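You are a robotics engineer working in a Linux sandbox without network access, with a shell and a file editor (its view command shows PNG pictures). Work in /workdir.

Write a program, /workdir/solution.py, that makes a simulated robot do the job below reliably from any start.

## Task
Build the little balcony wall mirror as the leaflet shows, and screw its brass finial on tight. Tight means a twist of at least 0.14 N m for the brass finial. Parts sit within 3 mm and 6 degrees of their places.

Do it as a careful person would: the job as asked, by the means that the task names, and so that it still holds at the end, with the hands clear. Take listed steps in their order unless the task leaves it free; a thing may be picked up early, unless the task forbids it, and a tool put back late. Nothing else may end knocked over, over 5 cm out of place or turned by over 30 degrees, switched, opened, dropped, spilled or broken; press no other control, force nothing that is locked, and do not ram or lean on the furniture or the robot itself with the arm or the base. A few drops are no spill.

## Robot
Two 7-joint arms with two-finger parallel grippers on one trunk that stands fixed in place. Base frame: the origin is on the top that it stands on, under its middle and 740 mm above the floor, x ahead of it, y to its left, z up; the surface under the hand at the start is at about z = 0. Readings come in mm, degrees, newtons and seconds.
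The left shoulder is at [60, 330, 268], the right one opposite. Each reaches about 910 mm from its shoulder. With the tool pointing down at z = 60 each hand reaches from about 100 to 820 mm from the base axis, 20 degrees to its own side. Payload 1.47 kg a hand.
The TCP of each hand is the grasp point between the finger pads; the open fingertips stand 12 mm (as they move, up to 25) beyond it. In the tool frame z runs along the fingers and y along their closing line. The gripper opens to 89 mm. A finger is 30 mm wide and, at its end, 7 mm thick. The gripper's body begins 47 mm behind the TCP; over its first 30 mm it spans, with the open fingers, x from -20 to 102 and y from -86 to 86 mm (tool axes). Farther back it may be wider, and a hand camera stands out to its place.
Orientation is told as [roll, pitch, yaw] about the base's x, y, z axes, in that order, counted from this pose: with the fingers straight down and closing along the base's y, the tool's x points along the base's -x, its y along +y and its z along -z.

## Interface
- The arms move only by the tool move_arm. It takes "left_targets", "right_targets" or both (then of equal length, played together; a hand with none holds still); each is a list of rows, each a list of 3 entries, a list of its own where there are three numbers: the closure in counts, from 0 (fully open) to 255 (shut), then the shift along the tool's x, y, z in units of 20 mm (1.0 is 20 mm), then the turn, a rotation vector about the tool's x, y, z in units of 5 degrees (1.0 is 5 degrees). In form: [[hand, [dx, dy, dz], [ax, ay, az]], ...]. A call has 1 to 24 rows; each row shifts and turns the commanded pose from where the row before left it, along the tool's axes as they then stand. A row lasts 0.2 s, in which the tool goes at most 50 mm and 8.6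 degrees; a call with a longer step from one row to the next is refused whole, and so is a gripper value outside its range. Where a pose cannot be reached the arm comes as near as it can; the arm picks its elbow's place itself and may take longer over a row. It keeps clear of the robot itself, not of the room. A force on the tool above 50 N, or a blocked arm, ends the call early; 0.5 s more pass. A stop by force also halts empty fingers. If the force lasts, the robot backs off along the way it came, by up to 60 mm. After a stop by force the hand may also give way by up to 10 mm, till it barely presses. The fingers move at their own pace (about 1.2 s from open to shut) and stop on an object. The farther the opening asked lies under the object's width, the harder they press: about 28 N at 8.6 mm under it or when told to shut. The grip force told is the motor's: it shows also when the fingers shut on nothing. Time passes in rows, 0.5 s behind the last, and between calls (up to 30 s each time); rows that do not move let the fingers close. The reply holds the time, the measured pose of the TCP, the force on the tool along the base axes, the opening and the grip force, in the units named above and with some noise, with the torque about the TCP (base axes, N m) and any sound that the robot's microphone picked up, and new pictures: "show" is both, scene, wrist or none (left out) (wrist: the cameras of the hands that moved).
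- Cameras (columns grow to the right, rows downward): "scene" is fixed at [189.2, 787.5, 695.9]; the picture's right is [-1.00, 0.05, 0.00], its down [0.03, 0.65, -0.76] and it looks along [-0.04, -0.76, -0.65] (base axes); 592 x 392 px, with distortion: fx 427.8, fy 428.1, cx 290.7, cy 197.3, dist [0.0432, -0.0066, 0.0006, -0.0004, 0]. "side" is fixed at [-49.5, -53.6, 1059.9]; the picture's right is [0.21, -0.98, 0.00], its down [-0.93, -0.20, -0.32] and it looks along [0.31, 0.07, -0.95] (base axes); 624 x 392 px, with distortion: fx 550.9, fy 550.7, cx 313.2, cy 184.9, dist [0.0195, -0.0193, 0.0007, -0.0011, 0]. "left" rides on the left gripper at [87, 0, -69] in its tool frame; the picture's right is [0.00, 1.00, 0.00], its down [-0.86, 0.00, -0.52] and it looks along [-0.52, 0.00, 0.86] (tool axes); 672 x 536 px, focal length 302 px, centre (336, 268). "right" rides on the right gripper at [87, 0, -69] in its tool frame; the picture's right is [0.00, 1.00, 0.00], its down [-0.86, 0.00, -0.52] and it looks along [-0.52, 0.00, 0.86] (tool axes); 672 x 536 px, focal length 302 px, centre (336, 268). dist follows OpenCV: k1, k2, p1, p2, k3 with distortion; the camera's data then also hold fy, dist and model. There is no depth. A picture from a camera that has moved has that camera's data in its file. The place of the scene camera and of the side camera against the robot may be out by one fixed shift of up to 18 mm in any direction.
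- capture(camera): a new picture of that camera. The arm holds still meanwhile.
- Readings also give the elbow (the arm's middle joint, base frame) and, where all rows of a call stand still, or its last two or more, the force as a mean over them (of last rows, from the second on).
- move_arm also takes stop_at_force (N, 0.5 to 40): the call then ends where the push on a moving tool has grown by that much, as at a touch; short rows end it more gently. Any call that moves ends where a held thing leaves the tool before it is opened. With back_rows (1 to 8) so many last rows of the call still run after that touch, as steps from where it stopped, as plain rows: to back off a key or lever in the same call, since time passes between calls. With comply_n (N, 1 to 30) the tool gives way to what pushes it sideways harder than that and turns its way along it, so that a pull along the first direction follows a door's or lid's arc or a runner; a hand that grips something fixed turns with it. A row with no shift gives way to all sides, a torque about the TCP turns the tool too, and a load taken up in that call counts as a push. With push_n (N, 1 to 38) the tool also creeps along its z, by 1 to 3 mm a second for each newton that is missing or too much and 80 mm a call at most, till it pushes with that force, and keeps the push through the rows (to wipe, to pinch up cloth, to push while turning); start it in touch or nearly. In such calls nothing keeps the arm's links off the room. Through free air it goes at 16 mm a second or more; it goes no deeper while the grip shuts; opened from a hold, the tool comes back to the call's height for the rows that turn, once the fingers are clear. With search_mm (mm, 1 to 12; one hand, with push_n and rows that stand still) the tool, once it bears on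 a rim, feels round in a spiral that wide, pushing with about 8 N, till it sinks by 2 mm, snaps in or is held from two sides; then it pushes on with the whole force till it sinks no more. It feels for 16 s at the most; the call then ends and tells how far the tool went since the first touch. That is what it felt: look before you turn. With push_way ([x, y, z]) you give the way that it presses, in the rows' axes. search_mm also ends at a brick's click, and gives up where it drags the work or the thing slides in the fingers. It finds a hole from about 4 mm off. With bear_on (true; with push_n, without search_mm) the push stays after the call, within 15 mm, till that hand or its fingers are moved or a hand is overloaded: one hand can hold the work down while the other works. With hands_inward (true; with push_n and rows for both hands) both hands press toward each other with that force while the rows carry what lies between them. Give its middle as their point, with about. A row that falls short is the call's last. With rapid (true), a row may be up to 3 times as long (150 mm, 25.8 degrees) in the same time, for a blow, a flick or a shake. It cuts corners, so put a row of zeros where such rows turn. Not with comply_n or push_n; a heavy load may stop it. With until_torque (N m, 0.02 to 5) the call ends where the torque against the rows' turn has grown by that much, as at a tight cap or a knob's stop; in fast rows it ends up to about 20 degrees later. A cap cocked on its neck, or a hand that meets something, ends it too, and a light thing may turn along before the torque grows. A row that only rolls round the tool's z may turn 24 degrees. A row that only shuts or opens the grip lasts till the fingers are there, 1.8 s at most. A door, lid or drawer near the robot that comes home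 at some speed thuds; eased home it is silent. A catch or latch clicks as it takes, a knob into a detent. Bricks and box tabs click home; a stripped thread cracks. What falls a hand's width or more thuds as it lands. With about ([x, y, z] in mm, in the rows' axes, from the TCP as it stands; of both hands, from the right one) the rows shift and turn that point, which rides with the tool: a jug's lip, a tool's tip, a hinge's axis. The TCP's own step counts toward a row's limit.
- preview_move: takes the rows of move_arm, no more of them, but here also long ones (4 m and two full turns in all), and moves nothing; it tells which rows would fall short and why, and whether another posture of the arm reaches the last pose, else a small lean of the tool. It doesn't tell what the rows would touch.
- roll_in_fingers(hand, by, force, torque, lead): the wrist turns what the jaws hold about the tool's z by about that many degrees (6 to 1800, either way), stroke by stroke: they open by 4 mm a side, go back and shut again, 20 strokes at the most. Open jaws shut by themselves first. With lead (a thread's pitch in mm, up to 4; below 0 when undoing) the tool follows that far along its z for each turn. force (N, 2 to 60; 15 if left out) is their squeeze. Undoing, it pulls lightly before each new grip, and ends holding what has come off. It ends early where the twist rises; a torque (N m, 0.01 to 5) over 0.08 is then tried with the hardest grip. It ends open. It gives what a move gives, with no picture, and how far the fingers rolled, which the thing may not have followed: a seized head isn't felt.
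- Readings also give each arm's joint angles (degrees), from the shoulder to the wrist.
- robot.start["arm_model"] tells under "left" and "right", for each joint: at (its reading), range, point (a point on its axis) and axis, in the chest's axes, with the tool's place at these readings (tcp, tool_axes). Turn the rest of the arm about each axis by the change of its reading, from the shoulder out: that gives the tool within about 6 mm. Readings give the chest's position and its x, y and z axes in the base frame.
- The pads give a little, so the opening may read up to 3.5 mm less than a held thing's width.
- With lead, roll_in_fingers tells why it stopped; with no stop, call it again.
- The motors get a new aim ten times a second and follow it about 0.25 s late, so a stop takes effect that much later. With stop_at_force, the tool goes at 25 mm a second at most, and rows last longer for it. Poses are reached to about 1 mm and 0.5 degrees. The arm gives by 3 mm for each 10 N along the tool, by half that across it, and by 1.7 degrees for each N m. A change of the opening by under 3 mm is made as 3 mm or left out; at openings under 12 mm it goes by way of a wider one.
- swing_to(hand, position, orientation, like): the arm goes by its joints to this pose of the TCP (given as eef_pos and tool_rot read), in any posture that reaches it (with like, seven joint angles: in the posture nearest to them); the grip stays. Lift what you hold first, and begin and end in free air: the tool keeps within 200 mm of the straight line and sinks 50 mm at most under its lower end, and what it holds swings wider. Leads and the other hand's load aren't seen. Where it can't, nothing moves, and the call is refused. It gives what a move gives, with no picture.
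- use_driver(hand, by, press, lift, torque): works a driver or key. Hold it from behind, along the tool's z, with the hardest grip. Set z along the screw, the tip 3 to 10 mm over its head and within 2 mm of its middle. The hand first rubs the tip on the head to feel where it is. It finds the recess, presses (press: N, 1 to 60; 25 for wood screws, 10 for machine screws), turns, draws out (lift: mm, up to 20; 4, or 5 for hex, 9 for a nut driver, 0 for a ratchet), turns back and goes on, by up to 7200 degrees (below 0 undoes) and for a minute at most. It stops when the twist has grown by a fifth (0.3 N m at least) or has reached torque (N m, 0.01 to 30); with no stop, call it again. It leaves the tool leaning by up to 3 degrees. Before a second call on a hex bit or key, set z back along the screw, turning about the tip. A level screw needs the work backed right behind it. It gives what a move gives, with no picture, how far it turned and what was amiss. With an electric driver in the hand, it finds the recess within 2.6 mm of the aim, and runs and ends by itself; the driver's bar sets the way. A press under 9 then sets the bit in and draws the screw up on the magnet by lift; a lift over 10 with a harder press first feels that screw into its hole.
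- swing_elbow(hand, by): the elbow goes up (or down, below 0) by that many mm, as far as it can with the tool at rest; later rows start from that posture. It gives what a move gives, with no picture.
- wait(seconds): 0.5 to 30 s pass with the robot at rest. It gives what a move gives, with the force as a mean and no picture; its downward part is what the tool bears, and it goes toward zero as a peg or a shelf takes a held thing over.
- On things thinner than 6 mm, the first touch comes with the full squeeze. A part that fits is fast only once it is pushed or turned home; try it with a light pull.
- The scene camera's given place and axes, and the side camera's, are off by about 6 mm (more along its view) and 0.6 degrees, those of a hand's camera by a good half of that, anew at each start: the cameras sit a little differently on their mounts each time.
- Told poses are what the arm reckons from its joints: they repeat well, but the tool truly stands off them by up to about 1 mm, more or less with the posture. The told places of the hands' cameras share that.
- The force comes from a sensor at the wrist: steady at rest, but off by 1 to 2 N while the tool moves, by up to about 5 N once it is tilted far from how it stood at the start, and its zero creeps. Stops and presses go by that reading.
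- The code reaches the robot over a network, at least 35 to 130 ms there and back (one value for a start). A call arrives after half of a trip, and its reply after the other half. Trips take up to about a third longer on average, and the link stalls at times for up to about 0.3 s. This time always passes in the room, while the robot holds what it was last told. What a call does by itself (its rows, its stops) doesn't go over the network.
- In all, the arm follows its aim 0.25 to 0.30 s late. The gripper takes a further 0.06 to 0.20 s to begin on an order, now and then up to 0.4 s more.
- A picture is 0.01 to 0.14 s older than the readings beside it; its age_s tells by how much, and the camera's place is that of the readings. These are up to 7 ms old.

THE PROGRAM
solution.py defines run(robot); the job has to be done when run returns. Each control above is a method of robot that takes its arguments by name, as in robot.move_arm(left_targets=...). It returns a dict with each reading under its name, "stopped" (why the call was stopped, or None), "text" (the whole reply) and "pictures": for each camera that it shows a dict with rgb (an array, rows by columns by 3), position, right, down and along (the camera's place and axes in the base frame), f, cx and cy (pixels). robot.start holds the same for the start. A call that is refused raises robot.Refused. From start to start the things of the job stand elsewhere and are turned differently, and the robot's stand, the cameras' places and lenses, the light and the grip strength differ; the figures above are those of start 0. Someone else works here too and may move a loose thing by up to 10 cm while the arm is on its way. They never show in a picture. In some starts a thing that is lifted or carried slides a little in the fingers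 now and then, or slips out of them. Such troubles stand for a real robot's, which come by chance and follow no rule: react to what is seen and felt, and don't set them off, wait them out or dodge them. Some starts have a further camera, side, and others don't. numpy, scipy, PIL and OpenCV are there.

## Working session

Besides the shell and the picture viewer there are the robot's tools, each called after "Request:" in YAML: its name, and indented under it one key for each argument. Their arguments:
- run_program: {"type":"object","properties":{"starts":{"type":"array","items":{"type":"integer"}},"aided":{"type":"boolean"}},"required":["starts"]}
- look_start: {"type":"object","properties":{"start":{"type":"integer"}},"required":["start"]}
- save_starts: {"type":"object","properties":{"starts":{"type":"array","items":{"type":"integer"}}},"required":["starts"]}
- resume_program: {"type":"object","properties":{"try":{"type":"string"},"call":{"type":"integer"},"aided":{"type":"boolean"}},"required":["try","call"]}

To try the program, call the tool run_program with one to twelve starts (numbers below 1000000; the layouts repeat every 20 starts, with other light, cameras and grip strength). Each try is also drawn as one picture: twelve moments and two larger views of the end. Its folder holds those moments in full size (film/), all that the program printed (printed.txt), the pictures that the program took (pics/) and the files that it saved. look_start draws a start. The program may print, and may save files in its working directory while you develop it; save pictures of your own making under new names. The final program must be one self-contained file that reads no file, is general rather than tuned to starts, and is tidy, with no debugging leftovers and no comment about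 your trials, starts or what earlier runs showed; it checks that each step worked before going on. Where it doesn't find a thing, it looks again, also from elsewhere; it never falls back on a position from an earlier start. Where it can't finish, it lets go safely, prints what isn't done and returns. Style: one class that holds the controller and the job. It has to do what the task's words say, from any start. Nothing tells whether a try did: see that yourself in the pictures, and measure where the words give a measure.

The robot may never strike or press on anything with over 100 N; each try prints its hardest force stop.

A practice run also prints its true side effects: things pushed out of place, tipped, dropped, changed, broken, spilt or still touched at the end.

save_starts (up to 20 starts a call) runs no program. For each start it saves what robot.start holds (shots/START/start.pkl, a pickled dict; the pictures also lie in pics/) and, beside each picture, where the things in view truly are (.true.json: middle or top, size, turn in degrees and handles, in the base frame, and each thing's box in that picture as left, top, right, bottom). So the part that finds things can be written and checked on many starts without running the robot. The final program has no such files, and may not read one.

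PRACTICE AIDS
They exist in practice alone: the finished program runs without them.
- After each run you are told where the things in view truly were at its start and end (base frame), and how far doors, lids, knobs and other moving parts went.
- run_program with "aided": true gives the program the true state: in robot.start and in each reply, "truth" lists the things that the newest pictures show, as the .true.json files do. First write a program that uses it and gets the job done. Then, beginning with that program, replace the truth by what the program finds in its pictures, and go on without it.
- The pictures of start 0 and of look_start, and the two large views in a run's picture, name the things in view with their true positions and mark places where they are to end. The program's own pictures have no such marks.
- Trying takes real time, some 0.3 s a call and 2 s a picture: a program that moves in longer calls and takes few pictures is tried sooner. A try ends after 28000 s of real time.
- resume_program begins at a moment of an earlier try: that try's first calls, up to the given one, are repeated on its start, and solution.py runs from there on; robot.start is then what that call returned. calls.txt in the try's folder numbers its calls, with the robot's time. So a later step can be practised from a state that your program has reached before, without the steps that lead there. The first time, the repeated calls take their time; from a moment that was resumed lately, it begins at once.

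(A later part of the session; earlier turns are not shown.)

```bash
cd /workdir && ls -la . src dev && cat src/10_geometry.py src/20_shapes.py
```

```text
.:
total 76
drwxr-xr-x  8 agent agent  4096 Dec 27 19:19 .
drwxr-xr-x 22 root  root   4096 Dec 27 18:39 ..
drwxr-xr-x  2 agent agent  4096 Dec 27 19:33 dev
-rw-r--r--  1 agent agent   686 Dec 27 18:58 mont.py
drwxr-xr-x  2 agent agent  4096 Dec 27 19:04 pics
drwxr-xr-x 19 agent agent  4096 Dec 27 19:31 runs
drwxr-xr-x 22 agent agent  4096 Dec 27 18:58 shots
-rw-r--r--  1 agent agent 33938 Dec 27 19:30 solution.py
drwxr-xr-x  2 agent agent  4096 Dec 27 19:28 src
drwxr-xr-x  3 agent agent  4096 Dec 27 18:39 start0
-rw-r--r--  1 agent agent   436 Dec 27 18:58 tab.py

dev:
total 96
drwxr-xr-x 2 agent agent 4096 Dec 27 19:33 .
drwxr-xr-x 8 agent agent 4096 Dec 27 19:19 ..
-rw-r--r-- 1 agent agent 4485 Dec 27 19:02 base.py
-rw-r--r-- 1 agent agent 2079 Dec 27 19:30 gather.py
-rw-r--r-- 1 agent agent 2999 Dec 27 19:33 lib.py
-rw-r--r-- 1 agent agent  423 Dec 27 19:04 m.py
-rw-r--r-- 1 agent agent 6281 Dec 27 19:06 meas.py
-rw-r--r-- 1 agent agent  491 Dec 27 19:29 mv.py
-rw-r--r-- 1 agent agent 1312 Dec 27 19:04 ortho.py
-rw-r--r-- 1 agent agent 1522 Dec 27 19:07 p0.pkl
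-rw-r--r-- 1 agent agent  611 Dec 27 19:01 t1.py
-rw-r--r-- 1 agent agent 2003 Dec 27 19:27 t10.py
-rw-r--r-- 1 agent agent 2259 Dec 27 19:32 t11.py
-rw-r--r-- 1 agent agent 2194 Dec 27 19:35 t12.py
-rw-r--r-- 1 agent agent  421 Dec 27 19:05 t2.py
-rw-r--r-- 1 agent agent 1063 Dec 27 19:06 t3.py
-rw-r--r-- 1 agent agent 1089 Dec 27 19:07 t4.py
-rw-r--r-- 1 agent agent  495 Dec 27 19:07 t5.py
-rw-r--r-- 1 agent agent  701 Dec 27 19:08 t6.py
-rw-r--r-- 1 agent agent 1290 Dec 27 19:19 t7.py
-rw-r--r-- 1 agent agent 1500 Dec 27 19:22 t8.py
-rw-r--r-- 1 agent agent  353 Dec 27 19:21 t9.py

src:
total 52
drwxr-xr-x 2 agent agent  4096 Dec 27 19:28 .
drwxr-xr-x 8 agent agent  4096 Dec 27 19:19 ..
-rw-r--r-- 1 agent agent  2204 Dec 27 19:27 10_geometry.py
-rw-r--r-- 1 agent agent 12080 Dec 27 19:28 20_shapes.py
-rw-r--r-- 1 agent agent 12433 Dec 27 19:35 30_vision.py
-rw-r--r-- 1 agent agent  3681 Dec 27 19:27 35_arms.py
-rw-r--r-- 1 agent agent  6964 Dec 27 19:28 40_core.py
"""Builds the balcony wall mirror: short railings, long railing, pillars, canopy, dome, finial.

Lengths are in mm and angles in degrees. A pose is a 4 x 4 matrix in the base frame.
Every thing is found by fitting its shape to the pictures of the hand cameras.
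"""
import functools
import itertools
from types import SimpleNamespace as Record

import cv2
import numpy as np
from scipy.optimize import least_squares
from scipy.spatial.transform import Rotation

inverse = np.linalg.inv
norm = np.linalg.norm
UP = np.array([0.0, 0.0, 1.0])


# ---------------------------------------------------------------- poses

def frame(place=(0, 0, 0), roll=0.0, pitch=0.0, yaw=0.0):
    pose = np.eye(4)
    pose[:3, :3] = Rotation.from_euler("xyz", [roll, pitch, yaw], degrees=True).as_matrix()
    pose[:3, 3] = place
    return pose


def twist(vector):
    """The pose given by a shift and a rotation vector."""
    pose = np.eye(4)
    pose[:3, :3] = cv2.Rodrigues(np.radians(np.asarray(vector[3:], float)))[0]
    pose[:3, 3] = vector[:3]
    return pose


def untwist(pose):
    return np.r_[pose[:3, 3], Rotation.from_matrix(pose[:3, :3]).as_rotvec(degrees=True)]


def shifted(pose, shift):
    """The pose moved along the base's axes."""
    pose = pose.copy()
    pose[:3, 3] += shift
    return pose


def between(start, goal, share):
    pose = start @ twist(untwist(inverse(start) @ goal) * [0, 0, 0, share, share, share])
    return shifted(pose, share * (goal[:3, 3] - start[:3, 3]))


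def apart(one, other):
    """Distance and angle between two poses."""
    step = untwist(inverse(one) @ other)
    return norm(step[:3]), norm(step[3:])


def carry(pose, points):
    return np.asarray(points, float) @ pose[:3, :3].T + pose[:3, 3]


def bearing(vector):
    return np.degrees(np.arctan2(vector[1], vector[0]))


def wrapped(angle):
    return (angle + 180) % 360 - 180


def tilt_of(pose):
    return np.degrees(np.arccos(np.clip(pose[2, 2], -1, 1)))


FINGERS_DOWN = np.diag([-1.0, 1.0, -1.0, 1.0])


def tool_pose(place, heading, lean=0.0):
    """The hand camera looks toward the heading; a lean above 0 raises the camera's side."""
    return frame(place, 0, lean, heading) @ FINGERS_DOWN


# ---------------------------------------------------------------- shapes

BLUE, PINK, RED, YELLOW, BRASS, WHITE = range(6)


def solid(x, y, z, rounding=0.0):
    """A box by its three spans (a lone number is a span about 0), its upright corners rounded."""
    spans = np.array([(-s, s) if np.isscalar(s) else sorted(s) for s in (x, y, z)], float)
    return Record(low=spans[:, 0], high=spans[:, 1], rounding=rounding)


def rod(radius, z, x=0.0, y=0.0):
    return solid((x - radius, x + radius), (y - radius, y + radius), z, radius)


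def edge(start, end, normal, colour, hollow=False, spacing=3.0):
    """Samples of a sharp edge, as rows of point, direction, face normal, colour and kind.

    Seen from outside, the face lies to the left of the edge. Beyond a hollow edge it is darker.
    """
    start, end = np.array(start, float), np.array(end, float)
    length = norm(end - start)
    count = max(2, round(length / spacing))
    return [np.r_[start + (end - start) * (i + 0.5) / count, (end - start) / length, normal, colour, hollow]
            for i in range(count)]


def rectangle(x, y, z, colour, inset=1.0, spacing=3.0):
    """The four edges of a level face, short of its corners."""
    (x0, x1), (y0, y1) = x, y
    sides = [((x0 + inset, y0), (x1 - inset, y0)), ((x1, y0 + inset), (x1, y1 - inset)),
             ((x1 - inset, y1), (x0 + inset, y1)), ((x0, y1 - inset), (x0, y0 + inset))]
    return [row for a, b in sides for row in edge((*a, z), (*b, z), UP, colour, spacing=spacing)]


def circle(radius, z, colour, face, x=0.0, y=0.0, count=16):
    """A round edge of a "top" or "bottom" face, of a "hole", or of the wall "above" or "below" it."""
    rows = []
    for angle in np.linspace(0, 2 * np.pi, count, endpoint=False):
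        out = np.array([np.cos(angle), np.sin(angle), 0])
        normal, way = {"top": (UP, 1), "hole": (UP, -1), "bottom": (-UP, -1),
                       "above": (out, 1), "below": (out, -1)}[face]
        rows.append(np.r_[(x, y, z) + radius * out, way * np.cross(UP, out), normal, colour, face == "hole"])
    return rows


def flank(profile, colour, spacing=2.0):
    """Samples of a turned surface, as rows of radius, height, radial and axial normal and colour."""
    rows = []
    for a, b in zip(np.array(profile, float), np.array(profile[1:], float)):
        length = norm(b - a)
        count = max(1, round(length / spacing))
        rows += [np.r_[a + (b - a) * (i + 0.5) / count, (b - a)[::-1] * (1, -1) / length, colour]
                 for i in range(count)]
    return rows


def surface(solids, spacing):
    """Points all over the solids."""
    clouds = []
    for box in solids:
        grids = [np.linspace(a, b, int((b - a) / spacing) + 2) for a, b in zip(box.low, box.high)]
        points = np.stack(np.meshgrid(*grids), -1).reshape(-1, 3)
        points = points[((points == box.low) | (points == box.high)).any(1)]
        core = np.clip(points[:, :2], box.low[:2] + box.rounding, box.high[:2] - box.rounding)
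        out = points[:, :2] - core
        points[:, :2] = core + out * np.minimum(1, box.rounding / (norm(out, axis=1, keepdims=True) + 1e-9))
        clouds.append(points)
    return np.vstack(clouds)


def turned(profile):
    angles = np.linspace(0, 2 * np.pi, 16, endpoint=False)
    return np.array([(r * np.cos(a), r * np.sin(a), z) for r, z in profile for a in angles])


def shape(colour, solids, edges, flanks=(), hull=None, period=360):
    """Solids block sight and motion, the hull spans what shows the colour, the look repeats by the period."""
    hull = surface(solids, 400.0) if hull is None else hull
    return Record(colour=colour, solids=solids, edges=np.array(edges), flanks=np.array(flanks).reshape(-1, 5),
                  hull=hull, middle=(hull.min(0) + hull.max(0)) / 2, points=surface(solids, 10.0), period=period)


def sill_shape():
    """The origin is on the table under the stud; the wall stands on the side of +y."""
    rows = rectangle((-85, 85), (-58, 36), 18, BLUE, inset=5, spacing=4.5)
    rows += rectangle((-72, 72), (26.2, 34), 118, BLUE, spacing=6)
    rows += edge((-12, 25, 118), (-12, -9, 118), UP, BLUE) + edge((12, -9, 118), (12, 25, 118), UP, BLUE)
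    rows += edge((-11, -9.9, 118), (11, -9.9, 118), UP, BLUE)
    for s in (-1, 1):
        low, high = (22, 114)[::s]
        rows += edge((s * 72, 26.2, low), (s * 72, 26.2, high), (0, -1, 0), BLUE, spacing=6)
        rows += edge((s * 72, 34, low), (s * 72, 34, high), (s, 0, 0), BLUE, spacing=6)
        rows += edge((-s * 60, -40 + s * 3.35, 18), (s * 60, -40 + s * 3.35, 18), UP, BLUE, True)
        rows += edge((s * 78.4, -40 + s * 2, 18), (s * 78.4, -40 - s * 2, 18), UP, BLUE, True)
        rows += circle(3.8, 18, BLUE, "hole", s * 46, -18, 12)
        for x in (-66, 66):
            front, back = (19, -35)[::s]
            rows += edge((x + s * 3.3, front, 18), (x + s * 3.3, back, 18), UP, BLUE, True)
            rows += edge((x - s * 2, -16 + s * 36.3, 18), (x + s * 2, -16 + s * 36.3, 18), UP, BLUE, True)
    body = [solid(85, (-58, 36), (0, 18), 4), solid(72, (26.2, 34), (18, 118)), solid(12, (-9.9, 26.2), (108, 118))]
    return shape(BLUE, body + [rod(3, (118, 176))], rows, flank([(3, 142), (3, 174)], BRASS), surface(body, 400.0))


def railing_shape(half, notches, depth, period):
    """The origin is under the middle; the notches are open at the top, or at the bottom."""
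    ends = np.sort(np.r_[-half, half, np.add(notches, 4.7), np.add(notches, -4.7)]).reshape(-1, 2)
    tops, feet = (ends, [(-half, half)]) if depth[1] > 19 else ([(-half, half)], ends)
    rows = []
    for span in tops:
        rows += rectangle(span, (-3, 3), 38, PINK, inset=0.8, spacing=1.5)
    for s in (-1, 1):
        for a, b in feet:
            a, b = (b - 1, a + 1)[::s]
            rows += edge((a, s * 3, 0), (b, s * 3, 0), (0, s, 0), PINK)
        for a, b in tops:
            a, b = (a + 1, b - 1)[::s]
            rows += edge((a, s * 3, 38), (b, s * 3, 38), (0, s, 0), PINK)
        rows += edge((s * half, -2.2 * s, 0), (s * half, 2.2 * s, 0), (s, 0, 0), PINK, spacing=1.5)
        for side in (-1, 1):
            low, high = (1, 37)[::s * side]
            rows += edge((s * half, side * 3, low), (s * half, side * 3, high), (s, 0, 0), PINK)
            rows += edge((s * half, side * 3, high), (s * half, side * 3, low), (0, side, 0), PINK)
            low, high = (depth[0] + 2, depth[1] - 2)[::s * side]
            for x in np.subtract(notches, s * 3.4):
                rows += edge((x, side * 3, high), (x, side * 3, low), (0, side, 0), PINK, spacing=1.5)
    posts = np.sort(np.r_[-half, half, np.add(notches, 3.4), np.add(notches, -3.4)]).reshape(-1, 2)
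    solids = [solid(span, 3, depth) for span in posts] + [solid(half, 3, (19, 38 - max(depth, key=lambda z: abs(z - 19))))]
    return shape(PINK, solids, rows, period=period)


def pillar_shape():
    """The origin is at the end of the lower tenon."""
    flanks = flank([(8.5, 10), (8.5, 18)], YELLOW, 1.0) + flank([(8.5, 100), (8.5, 108)], YELLOW, 1.0)
    flanks += flank([(6.7, 32), (6.7, 86)], YELLOW)
    rows = circle(8.5, 9, YELLOW, "above", count=24) + circle(8.5, 109, YELLOW, "top", count=24)
    rows += circle(8.5, 109, YELLOW, "below") + circle(8.5, 9, YELLOW, "bottom")
    for z in (51, 67):
        rows += circle(6.9, z - 1.1, YELLOW, "below") + circle(6.9, z + 1.1, YELLOW, "above")
    solids = [rod(3.5, (0, 118)), rod(6.7, (9, 109)), rod(8.5, (9, 19)), rod(8.5, (99, 109))]
    return shape(YELLOW, solids, rows, flanks, turned([(8, 9), (8, 109)]), period=0)


def canopy_shape():
    """The origin is under the stud's hole; the pillars' holes lie on the side of -y."""
    rows = rectangle((-80, 80), (-50, 36), 10, RED, inset=5) + rectangle((-27, 27), (-27, 27), 22, YELLOW, spacing=2)
    rows += circle(3.35, 22, YELLOW, "hole")
    for s in (-1, 1):
        rows += [np.r_[row[:10], 0] for row in circle(4.4, 10, RED, "hole", s * 46, -18)]
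    plate = solid(80, (-50, 36), (0, 10), 4)
    return shape(RED, [plate, solid(27, 27, (10, 22))], rows, hull=surface([plate], 400.0))


def dome_shape():
    """The origin is under the hole."""
    angles = np.radians(np.arange(3, 76, 3))
    profile = list(zip(25.1 * np.cos(angles), 8.8 + 19.9 * np.sin(angles)))
    rows = circle(3.35, 27.2, WHITE, "hole") + circle(25.1, 11, WHITE, "above", count=48)
    rows += circle(25.2, 10.5, WHITE, "top", count=48)
    solids = [rod(24.5, (4, 10.5)), rod(18, (0, 22)), rod(8, (0, 26))]
    return shape(WHITE, solids, rows, flank(profile, WHITE, 0.5), turned(profile + [(18, 0)]), period=0)


def finial_shape():
    """The origin is under the hole."""
    profile = [(10.1, 0.6), (10.1, 13.2), (4.3, 17.5), (7, 21.5), (1, 32)]
    flanks = flank(profile[:2], BRASS, 0.8) + flank([(6.7, 22), (1.5, 31.1)], BRASS, 0.8)
    rows = circle(10.1, 0.1, BRASS, "above", count=32) + circle(10.1, 0.1, BRASS, "bottom", count=32)
    rows += circle(10.1, 13.6, BRASS, "top", count=32) + circle(7, 21.5, BRASS, "bottom", count=24)
    solids = [rod(10.1, (0, 13.6)), rod(4.3, (13, 26)), rod(1, (26, 32))]
    return shape(BRASS, solids, rows, flanks, turned(profile), period=0)


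def tray_shape(x, y):
    rims = [solid(x, (s * (y - 5), s * y), (0, 13)) for s in (-1, 1)]
    rims += [solid((s * (x - 5), s * x), y, (0, 13)) for s in (-1, 1)]
    rows = rectangle((-x, x), (-y, y), 13, WHITE, inset=14, spacing=6)
    return shape(WHITE, [solid(x, y, (0, 5))] + rims, rows, period=180)


def leaflet_shape():
    """The origin is in the middle of the lower edge, with z out of the printed face."""
    rows = rectangle((-210, 210), (0, 313), 0, WHITE, inset=5, spacing=8)
    return shape(WHITE, [solid(210, (0, 313), (-100, 0))], rows, hull=surface([solid(210, (0, 313), 1)], 400.0))


SHAPES = {
    "sill": sill_shape(),
    "short railing": railing_shape(36, [-24], (19, 38), 360),
    "long railing": railing_shape(78, [-66, 66], (0, 19), 180),
    "pillar": pillar_shape(),
    "canopy": canopy_shape(),
    "dome": dome_shape(),
    "finial": finial_shape(),
    "railing tray": tray_shape(105, 90),
    "canopy tray": tray_shape(105, 100),
    "leaflet": leaflet_shape(),
}


def fingertip(gap):
    """How far the fingertips stand beyond the TCP."""
    return np.sqrt(55.0 ** 2 - (gap / 2 - 8.9) ** 2) - 30.0


def gripper_solids(gap):
    """Fingers, links and the front of the body, then the rest of the hand, in the tool's frame."""
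    tip, half = fingertip(gap), gap / 2
    solids = [solid(24, 51, (-80, -47), 8)]
    for s in (-1, 1):
        solids += [solid(15, (s * half, s * (half + 7)), (tip - 39, tip)),
                   solid(12, (s * (half + 7), s * (half + 13.5)), (tip - 39, tip - 9)),
                   solid(14, (s * (half + 2), s * (half + 18)), (-48, tip - 39)),
                   solid(8, (s * (half + 18), s * (54 + 0.38 * gap)), (-50 - 0.42 * gap, tip - 49))]
    rest = [solid(31, 51, (-120, -80), 12), solid(38, 48, (-165, -120), 25), rod(43, (-290, -165)),
            solid((-58, -30), 16, (-123, -80)), solid((72, 111), 15, (-100, -61)), solid((30, 75), 6, (-128, -90))]
    return solids, rest


def distance(points, box):
    """From each point to the solid; below 0 inside it."""
    out = np.maximum(box.low - points, points - box.high)
    flat = out[:, :2] + box.rounding
    side = norm(np.maximum(flat, 0), axis=1) + np.minimum(flat.max(1), 0) - box.rounding
    both = np.stack([side, out[:, 2]], 1)
    return norm(np.maximum(both, 0), axis=1) + np.minimum(both.max(1), 0)


def hidden(eye, points, solids, margin):
    """Which points the solids, grown by the margin, hide from the eye."""
    rays = eye - points
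    rays[np.abs(rays) < 1e-9] = 1e-9
    blocked = np.zeros(len(points), bool)
    for box in solids:
        grow = margin - np.array([0.3, 0.3, 0]) * box.rounding * (margin < 0)
        a, b = (box.low - grow - points) / rays, (box.high + grow - points) / rays
        enter, leave = np.minimum(a, b).max(1), np.maximum(a, b).min(1)
        blocked |= (leave > np.maximum(enter, 0)) & (enter < 1)
    return blocked
```

```bash
cd /workdir && cat src/30_vision.py src/35_arms.py
```

```text
# ---------------------------------------------------------------- pictures

def ramp(value, low, high):
    return np.clip((value - low) / (high - low), 0, 1)


def hues(rgb):
    """Red over green, green over blue, and brightness, as logarithms."""
    logs = np.log(np.maximum(rgb, 0) + 6)
    return logs[..., 0] - logs[..., 1], logs[..., 1] - logs[..., 2], logs[..., 1]


def colour_gains(rgb):
    """Gains that take the colour cast out of a picture which shows mostly the wooden top."""
    warm, deep, light = hues(cv2.blur(rgb, (5, 5))[:480:4, ::4].astype(float))
    wood = (light > 4.1) & (np.abs(warm - 0.3) < 0.25) & (np.abs(deep - 0.38) < 0.33)
    if wood.mean() < 0.1:
        return np.ones(3)
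    wood &= warm + deep > np.median((warm + deep)[wood])
    return np.exp([0.17 - np.median(warm[wood]), 0, np.median(deep[wood]) - 0.25])


def likeness(rgb):
    """How much each pixel is like each of the colours, from 0 to 1, along a new last axis."""
    warm, deep, light = hues(rgb)
    return np.stack([
        ramp(-warm - deep, 0.25, 0.55),
        ramp(warm, 0.27, 0.47) * ramp(-deep, -0.05, 0.1),
        ramp(warm, 0.5, 0.75) * ramp(0.3 - np.abs(deep - 0.15), -0.1, 0.05),
        ramp(deep, 0.55, 0.85) * ramp(-warm, -0.75, -0.55),
        ramp(deep, 0.4, 0.62) * ramp(-warm, -0.9, -0.7),
        ramp(-np.abs(warm + deep), -0.29, -0.17) * ramp(light, 3.8, 4.2),
    ], -1)


def project(view, points):
    local = carry(inverse(view.camera), points)
    return local[:, :2] / np.maximum(local[:, 2:], 1.0) * view.focal + view.centre


def ground(view, pixel, height):
    """The point at that height which the pixel shows."""
    ray = view.camera[:3, :3] @ np.r_[(np.asarray(pixel) - view.centre) / view.focal, 1]
    return view.camera[:3, 3] + ray * (height - view.camera[2, 3]) / min(ray[2], -0.05)


def contour(model, eye):
    """The edge points that face the eye, their outward normals across the line of sight, colours, kinds."""
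    points, along, normals = model.edges[:, 0:3], model.edges[:, 3:6], model.edges[:, 6:9]
    sight = eye - points
    sight /= norm(sight, axis=1, keepdims=True)
    across = np.cross(along, sight)
    facing = ((normals * sight).sum(1) > 0.1) & (norm(across, axis=1) > 0.2)
    rows = [np.c_[points, across, model.edges[:, 9:]][facing]]
    radius, height, radial, axial, colour = model.flanks.T
    cosine = (radius - axial * (eye[2] - height) / radial) / max(norm(eye[:2]), 1e-6)
    for side in (-1, 1):
        angle = np.arctan2(eye[1], eye[0]) + side * np.arccos(np.clip(cosine, -1, 1))
        out = np.c_[np.cos(angle), np.sin(angle)]
        rows.append(np.c_[out * radius[:, None], height, out * radial[:, None], axial, colour,
                          0 * colour][np.abs(cosine) < 1])
    rows = np.vstack(rows)
    return rows[~hidden(eye, rows[:, :3], model.solids, -0.3)]


def visible_contour(view, model, pose, blockers):
    """The contour in the base frame, without what lies outside the picture or behind the blockers."""
    rows = contour(model, carry(inverse(pose), view.camera[:3, 3]))
    rows[:, :3], rows[:, 3:6] = carry(pose, rows[:, :3]), rows[:, 3:6] @ pose[:3, :3].T
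    pixels = project(view, rows[:, :3])
    keep = ((pixels > 3) & (pixels < np.array(view.image.shape[1::-1]) - (4, 38))).all(1)
    for place, solids in blockers:
        back = inverse(place)
        keep &= ~hidden(carry(back, view.camera[:3, 3]), carry(back, rows[:, :3]), solids, 1.0)
    return rows[keep], keep.mean() if len(keep) else 0.0


def find_edges(view, pixels, normals, colours, hollow, reach):
    """Along each normal: the offset in pixels of the likeliest edge, and how clear it is (0 to 1)."""
    width = int(np.clip(round(reach * 0.8), 3, 8))
    steps = np.arange(-2 * reach - width - 1, 2 * reach + width + 1.1) / 2
    lines = 0
    for aside in (-0.8, 0.8):
        spots = (pixels[:, None] + steps[None, :, None] * normals[:, None]
                 + aside * (normals[:, ::-1] * (-1, 1))[:, None]).astype(np.float32)
        lines = lines + cv2.remap(view.image, spots[..., 0], spots[..., 1], cv2.INTER_CUBIC,
                                  borderMode=cv2.BORDER_REPLICATE) / 2
    every = np.arange(len(pixels))
    inner = np.arange(width + 1, len(steps) - width - 1)
    slope = np.pad(norm(lines[:, 2:] - lines[:, :-2], axis=2), ((0, 0), (1, 1)))

    def sides(values):
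        return (sum(values[:, inner - k] for k in range(2, width + 1)) / (width - 1),
                sum(values[:, inner + k] for k in range(2, width + 1)) / (width - 1))

    own, beyond = sides(likeness(lines)[every, :, colours.astype(int)])
    light, light_beyond = sides(lines.mean(2) + 15)
    sharp = ramp(slope[:, inner] / (light + light_beyond), 0.01, 0.06)
    score = np.where(hollow[:, None] > 0, ramp(1 - light_beyond / light, 0.02, 0.3) * (0.3 + 0.7 * own),
                     np.maximum(own - beyond, 0.55 * own)) * sharp
    score *= (slope[:, inner] >= slope[:, inner - 1]) & (slope[:, inner] > slope[:, inner + 1])
    strength = slope[:, inner] / (slope[:, inner].max(1, keepdims=True) + 1e-6)
    best = (score * (0.6 + 0.4 * strength) * np.exp(-0.5 * (steps[inner] / (0.8 * reach)) ** 2)).argmax(1)
    before, peak, after = (slope[every, inner[best] + k] for k in (-1, 0, 1))
    fine = np.clip(0.25 * (before - after) / np.minimum(before - 2 * peak + after, -1e-6), -0.25, 0.25)
    return steps[inner[best]] + fine, score[every, best]


def fit(view, model, guess, pivot, spread, blockers=(), reaches=(8, 5, 3, 2, 2)):
    """Draws the model onto the picture's edges.

    The pose may differ from the guess by about the spread: three shifts and three turns, in the pivot's frame.
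    The result tells the pose, the share of its contour in sight, and the share of that which matches.
    """
    change, local = np.zeros(6), inverse(pivot) @ guess
    to_camera = inverse(view.camera) @ pivot
    result = Record(pose=guess, seen=0.0, match=0.0, change=change)
    for reach in reaches:
        pose = pivot @ twist(change) @ local
        rows, seen = visible_contour(view, model, pose, blockers)
        if len(rows) < 12:
            return Record(pose=guess, seen=0.0, match=0.0, change=0 * change)
        pixels = project(view, rows[:, :3])
        normals = (rows[:, 3:6] @ view.camera[:3, :3])[:, :2]
        normals /= norm(normals, axis=1, keepdims=True)
        offsets, scores = find_edges(view, pixels, normals, rows[:, 6], rows[:, 7], reach)
        planes = np.c_[normals, -(((pixels - view.centre) * normals).sum(1) + offsets) / view.focal]
        fixed = carry(local @ inverse(pose), rows[:, :3])
        for _ in range(4):
            points = carry(twist(change), fixed)
            in_camera = carry(to_camera, points)
            scale = view.focal / in_camera[:, 2]
            misses = (planes * in_camera).sum(1) * scale
            pushes = planes @ to_camera[:3, :3] * scale[:, None]
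            slopes = np.c_[pushes, np.radians(np.cross(points - change[:3], pushes))]
            weights = ramp(scores, 0.1, 0.5) / (1 + (misses / (0.2 * reach)) ** 2) / (0.3 * reach) ** 2
            firmness = 1 / np.square(spread)
            change = change - np.linalg.solve(slopes.T @ (slopes * weights[:, None]) + np.diag(firmness),
                                              slopes.T @ (weights * misses) + firmness * change)
        good = ramp(scores, 0.1, 0.3) * ramp(-np.abs(misses), -1.2, -0.6)
        pose = pivot @ twist(change) @ local
        spin = untwist(inverse(guess) @ pose)[5] if model.period == 0 else 0
        result = Record(pose=pose @ frame(yaw=-spin), seen=seen, match=good.mean(), change=change)
    return result


def silhouette(view, obstacles):
    """Which pixels the solids cover."""
    mask = np.zeros(view.image.shape[:2], np.uint8)
    for pose, solids in obstacles:
        for box in solids:
            points = carry(pose, surface([box], max(box.high - box.low) / 4))
            points = points[carry(inverse(view.camera), points)[:, 2] > 25]
            if len(points):
                cv2.fillConvexPoly(mask, cv2.convexHull(project(view, points).round().astype(np.int32)), 1)
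    return cv2.dilate(mask, np.ones((5, 5))) > 0


def evidence_of(view, kind, covered):
    """For each pixel, from -1 to 1, how much it speaks for the kind; 0 where that cannot be told."""
    colours = likeness(view.image)
    share = colours[..., SHAPES[kind].colour]
    if kind == "dome":
        light = hues(view.image)[2]
        share = share * ramp(light - cv2.GaussianBlur(light, (0, 0), 18), -0.2, 0.2)
    elif SHAPES[kind].colour == WHITE:
        share = colours.max(2)
    elif kind in ("sill", "canopy"):
        width = int(70 * view.focal / max(view.camera[2, 3], 150)) | 1
        share = cv2.morphologyEx(cv2.medianBlur(np.float32(share), 5), cv2.MORPH_CLOSE, np.ones((width, width)))
    evidence = np.where(covered, 0, 2 * share - 1).astype(np.float32)
    evidence[-36:] = 0
    return evidence


def best_cover(view, model, rests, evidence, seed, slack):
    """Lays the model's outline over the evidence near the seed; gives the best contrast (up to 1) and pose."""
    outlines = []
    for rest in rests:
        middle = carry(rest, model.middle)
        corners = project(view, carry(shifted(rest, ground(view, seed, middle[2]) - middle), model.hull))
        outlines.append(cv2.convexHull((corners - seed).astype(np.float32))[:, 0])
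    span = min(max(np.abs(corners).max() for corners in outlines), 500)
    zoom = min(1.0, 36 / span)
    half, play = int(span * zoom) + 6, int(slack * span * zoom) + 2
    warp = np.c_[np.eye(2) * zoom, half + play - seed * zoom]
    patch = cv2.warpAffine(cv2.blur(evidence, (int(1 / zoom) | 1,) * 2), warp, (2 * (half + play) + 1,) * 2)
    best = (-1.0, None, None)
    for rest, corners in zip(rests, outlines):
        stencil = np.zeros((2 * half + 1,) * 2, np.uint8)
        cv2.fillConvexPoly(stencil, ((corners * zoom + half) * 16).round().astype(np.int32), 1, cv2.LINE_8, 4)
        ring = cv2.dilate(stencil, np.ones((7, 7))) - stencil
        weights = np.float32(stencil / max(stencil.sum(), 1) - ring / max(ring.sum(), 1)) / 2
        _, score, _, place = cv2.minMaxLoc(cv2.matchTemplate(patch, weights, cv2.TM_CCORR))
        if score > best[0]:
            best = (score, rest, seed + (np.array(place) - play) / zoom)
    score, rest, pixel = best
    middle = carry(rest, model.middle)
    return score, shifted(rest, ground(view, pixel, middle[2]) - middle), pixel


def sightings(view, kind, postures, covered, blockers):
    """The places where the picture seems to show a thing of this kind, the likeliest first."""
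    model, evidence = SHAPES[kind], evidence_of(view, kind, covered)
    size = np.sort(np.ptp(model.hull, axis=0))[1:] * view.focal / max(view.camera[2, 3], 100)
    density = cv2.blur(np.maximum(evidence, 0), (int(size[0] * 0.6) | 1,) * 2)
    found = []
    for _ in range(12):
        _, peak, _, seed = cv2.minMaxLoc(density)
        if peak < 0.1:
            break
        cv2.circle(density, seed, int(size[0] * 0.5), 0, -1)
        seed = np.array(seed, float)
        if not in_workspace(ground(view, seed, 0)):
            continue
        for posture in postures:
            turns = [0] if model.period == 0 and tilt_of(posture) < 1 else range(0, 360, 10)
            score, pose, pixel = best_cover(view, model, [frame(yaw=a) @ posture for a in turns], evidence, seed, 0.8)
            for turns in (range(-15, 16, 3), range(-3, 4)) if score > 0.2 else ():
                score, pose, pixel = best_cover(view, model, [frame(yaw=a) @ pose for a in turns], evidence, pixel, 0.2)
            if score < 0.3 or not in_workspace(pose[:3, 3]):
                continue
            taken = cv2.convexHull(project(view, carry(pose, model.hull)).astype(np.int32))
            cv2.fillConvexPoly(density, taken, 0)
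            middle = frame(carry(pose, model.middle))
            for half_turn in (0, 180) if model.period == 360 and kind != "leaflet" else (0,):
                guess = middle @ frame(yaw=half_turn) @ inverse(middle) @ pose
                result = fit(view, model, guess, middle, (8, 8, 3, 1, 1, 5), blockers, (6, 4, 3, 2, 2))
                result.score = score
                found.append(result)
    return sorted(found, key=lambda result: -result.score - result.match)


def in_workspace(point):
    return -40 < point[0] < 680 and abs(point[1]) < 800


# ---------------------------------------------------------------- arms

SIDES = {"left": 1, "right": -1}


def arm_chain(start, hand):
    """The arm's joints and tool at the start, in the base frame."""
    model, chest, tool = start["arm_model"][hand], np.eye(4), np.eye(4)
    chest[:3, :3], chest[:3, 3] = np.transpose(start["chest axes"]), start["chest position"]
    tool[:3, :3], tool[:3, 3] = Rotation.from_matrix(np.transpose(model["tool_axes"])).as_matrix(), model["tcp"]
    axes = np.array(model["axis"]) @ chest[:3, :3].T
    return Record(at=np.array(model["at"]), limits=np.array(model["range"]), points=carry(chest, model["point"]),
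                  axes=axes / norm(axes, axis=1, keepdims=True), tool=chest @ tool, side=SIDES[hand])


def arm_at(arm, angles):
    """The tool's pose, and each joint's point and axis."""
    turn, shift, points, axes = np.eye(3), np.zeros(3), [], []
    for point, axis, angle in zip(arm.points, arm.axes, np.radians(angles - arm.at)):
        points.append(turn @ point + shift)
        axes.append(turn @ axis)
        turn = turn @ cv2.Rodrigues(axis * angle)[0]
        shift = points[-1] - turn @ point
    pose = np.eye(4)
    pose[:3, :3], pose[:3, 3] = turn, shift
    return pose @ arm.tool, np.array(points), np.array(axes)


def joints_for(arm, pose, near=None):
    """Joint angles that reach the pose well inside their ranges, or None: elbow up, unless near others."""
    relaxing = 20 if near is None else 0
    if near is None:
        way = bearing(carry(pose, (0, 0, -200)) - arm.points[0])
        roll = wrapped(180 - arm.side * (way - bearing(pose[:3, 1]) + 90))
        near = [-arm.side * way, -17, 0, 120, 0, 75, roll]
    angles = np.array(near, float)
    for step in range(40):
        tool, points, axes = arm_at(arm, angles)
        miss = np.r_[(pose[:3, 3] - tool[:3, 3]) / 300, cv2.Rodrigues(pose[:3, :3] @ tool[:3, :3].T)[0].ravel()]
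        if step >= relaxing and norm(miss) < 1e-3:
            return angles
        slopes = np.vstack([np.cross(axes, tool[:3, 3] - points).T / 300, axes.T])
        solver = slopes.T @ inverse(slopes @ slopes.T + 1e-3 * np.eye(6))
        ease = -angles * (0, 0, 0.3, 0, 0.3, 0, 0) * (step < relaxing)
        change = np.degrees(solver @ miss) + ease - solver @ slopes @ ease
        angles = np.clip(angles + change * 25 / max(25, np.abs(change).max()), *(arm.limits + (8, -8)).T)
    return None


def limbs(arm, angles):
    """Upper arm and forearm as obstacles."""
    points = arm_at(arm, angles)[1]
    obstacles = []
    for a, b in (points[[1, 3]], points[[3, 5]]):
        slope = np.degrees(np.arccos((b - a)[2] / norm(b - a)))
        obstacles.append((frame(a, 0, slope, bearing(b - a)), [rod(65, (-50, norm(b - a) + 50))]))
    return obstacles


@functools.lru_cache(maxsize=None)
def hand_cloud(gap):
    """Points all over the hand, each with the room that it wants: fingers may pass closer than the rest."""
    near, rest = gripper_solids(gap)
    fingers, body = surface(near[1:], 5.0), surface(near[:1] + rest, 12.0)
    return np.vstack([fingers, body]), np.r_[np.zeros(len(fingers)), np.full(len(body), 3.0)]


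def clearance(points, margins, obstacles, enough=40.0):
    """The least room between the points, less their margins, and the obstacles: pairs of pose and solids."""
    least = enough
    for pose, solids in obstacles:
        local = carry(inverse(pose), points)
        low, high = local.min(0), local.max(0)
        for box in solids:
            if np.maximum(box.low - high, low - box.high).max() < least + np.max(margins):
                least = min(least, (distance(local, box) - margins).min())
    return least
```

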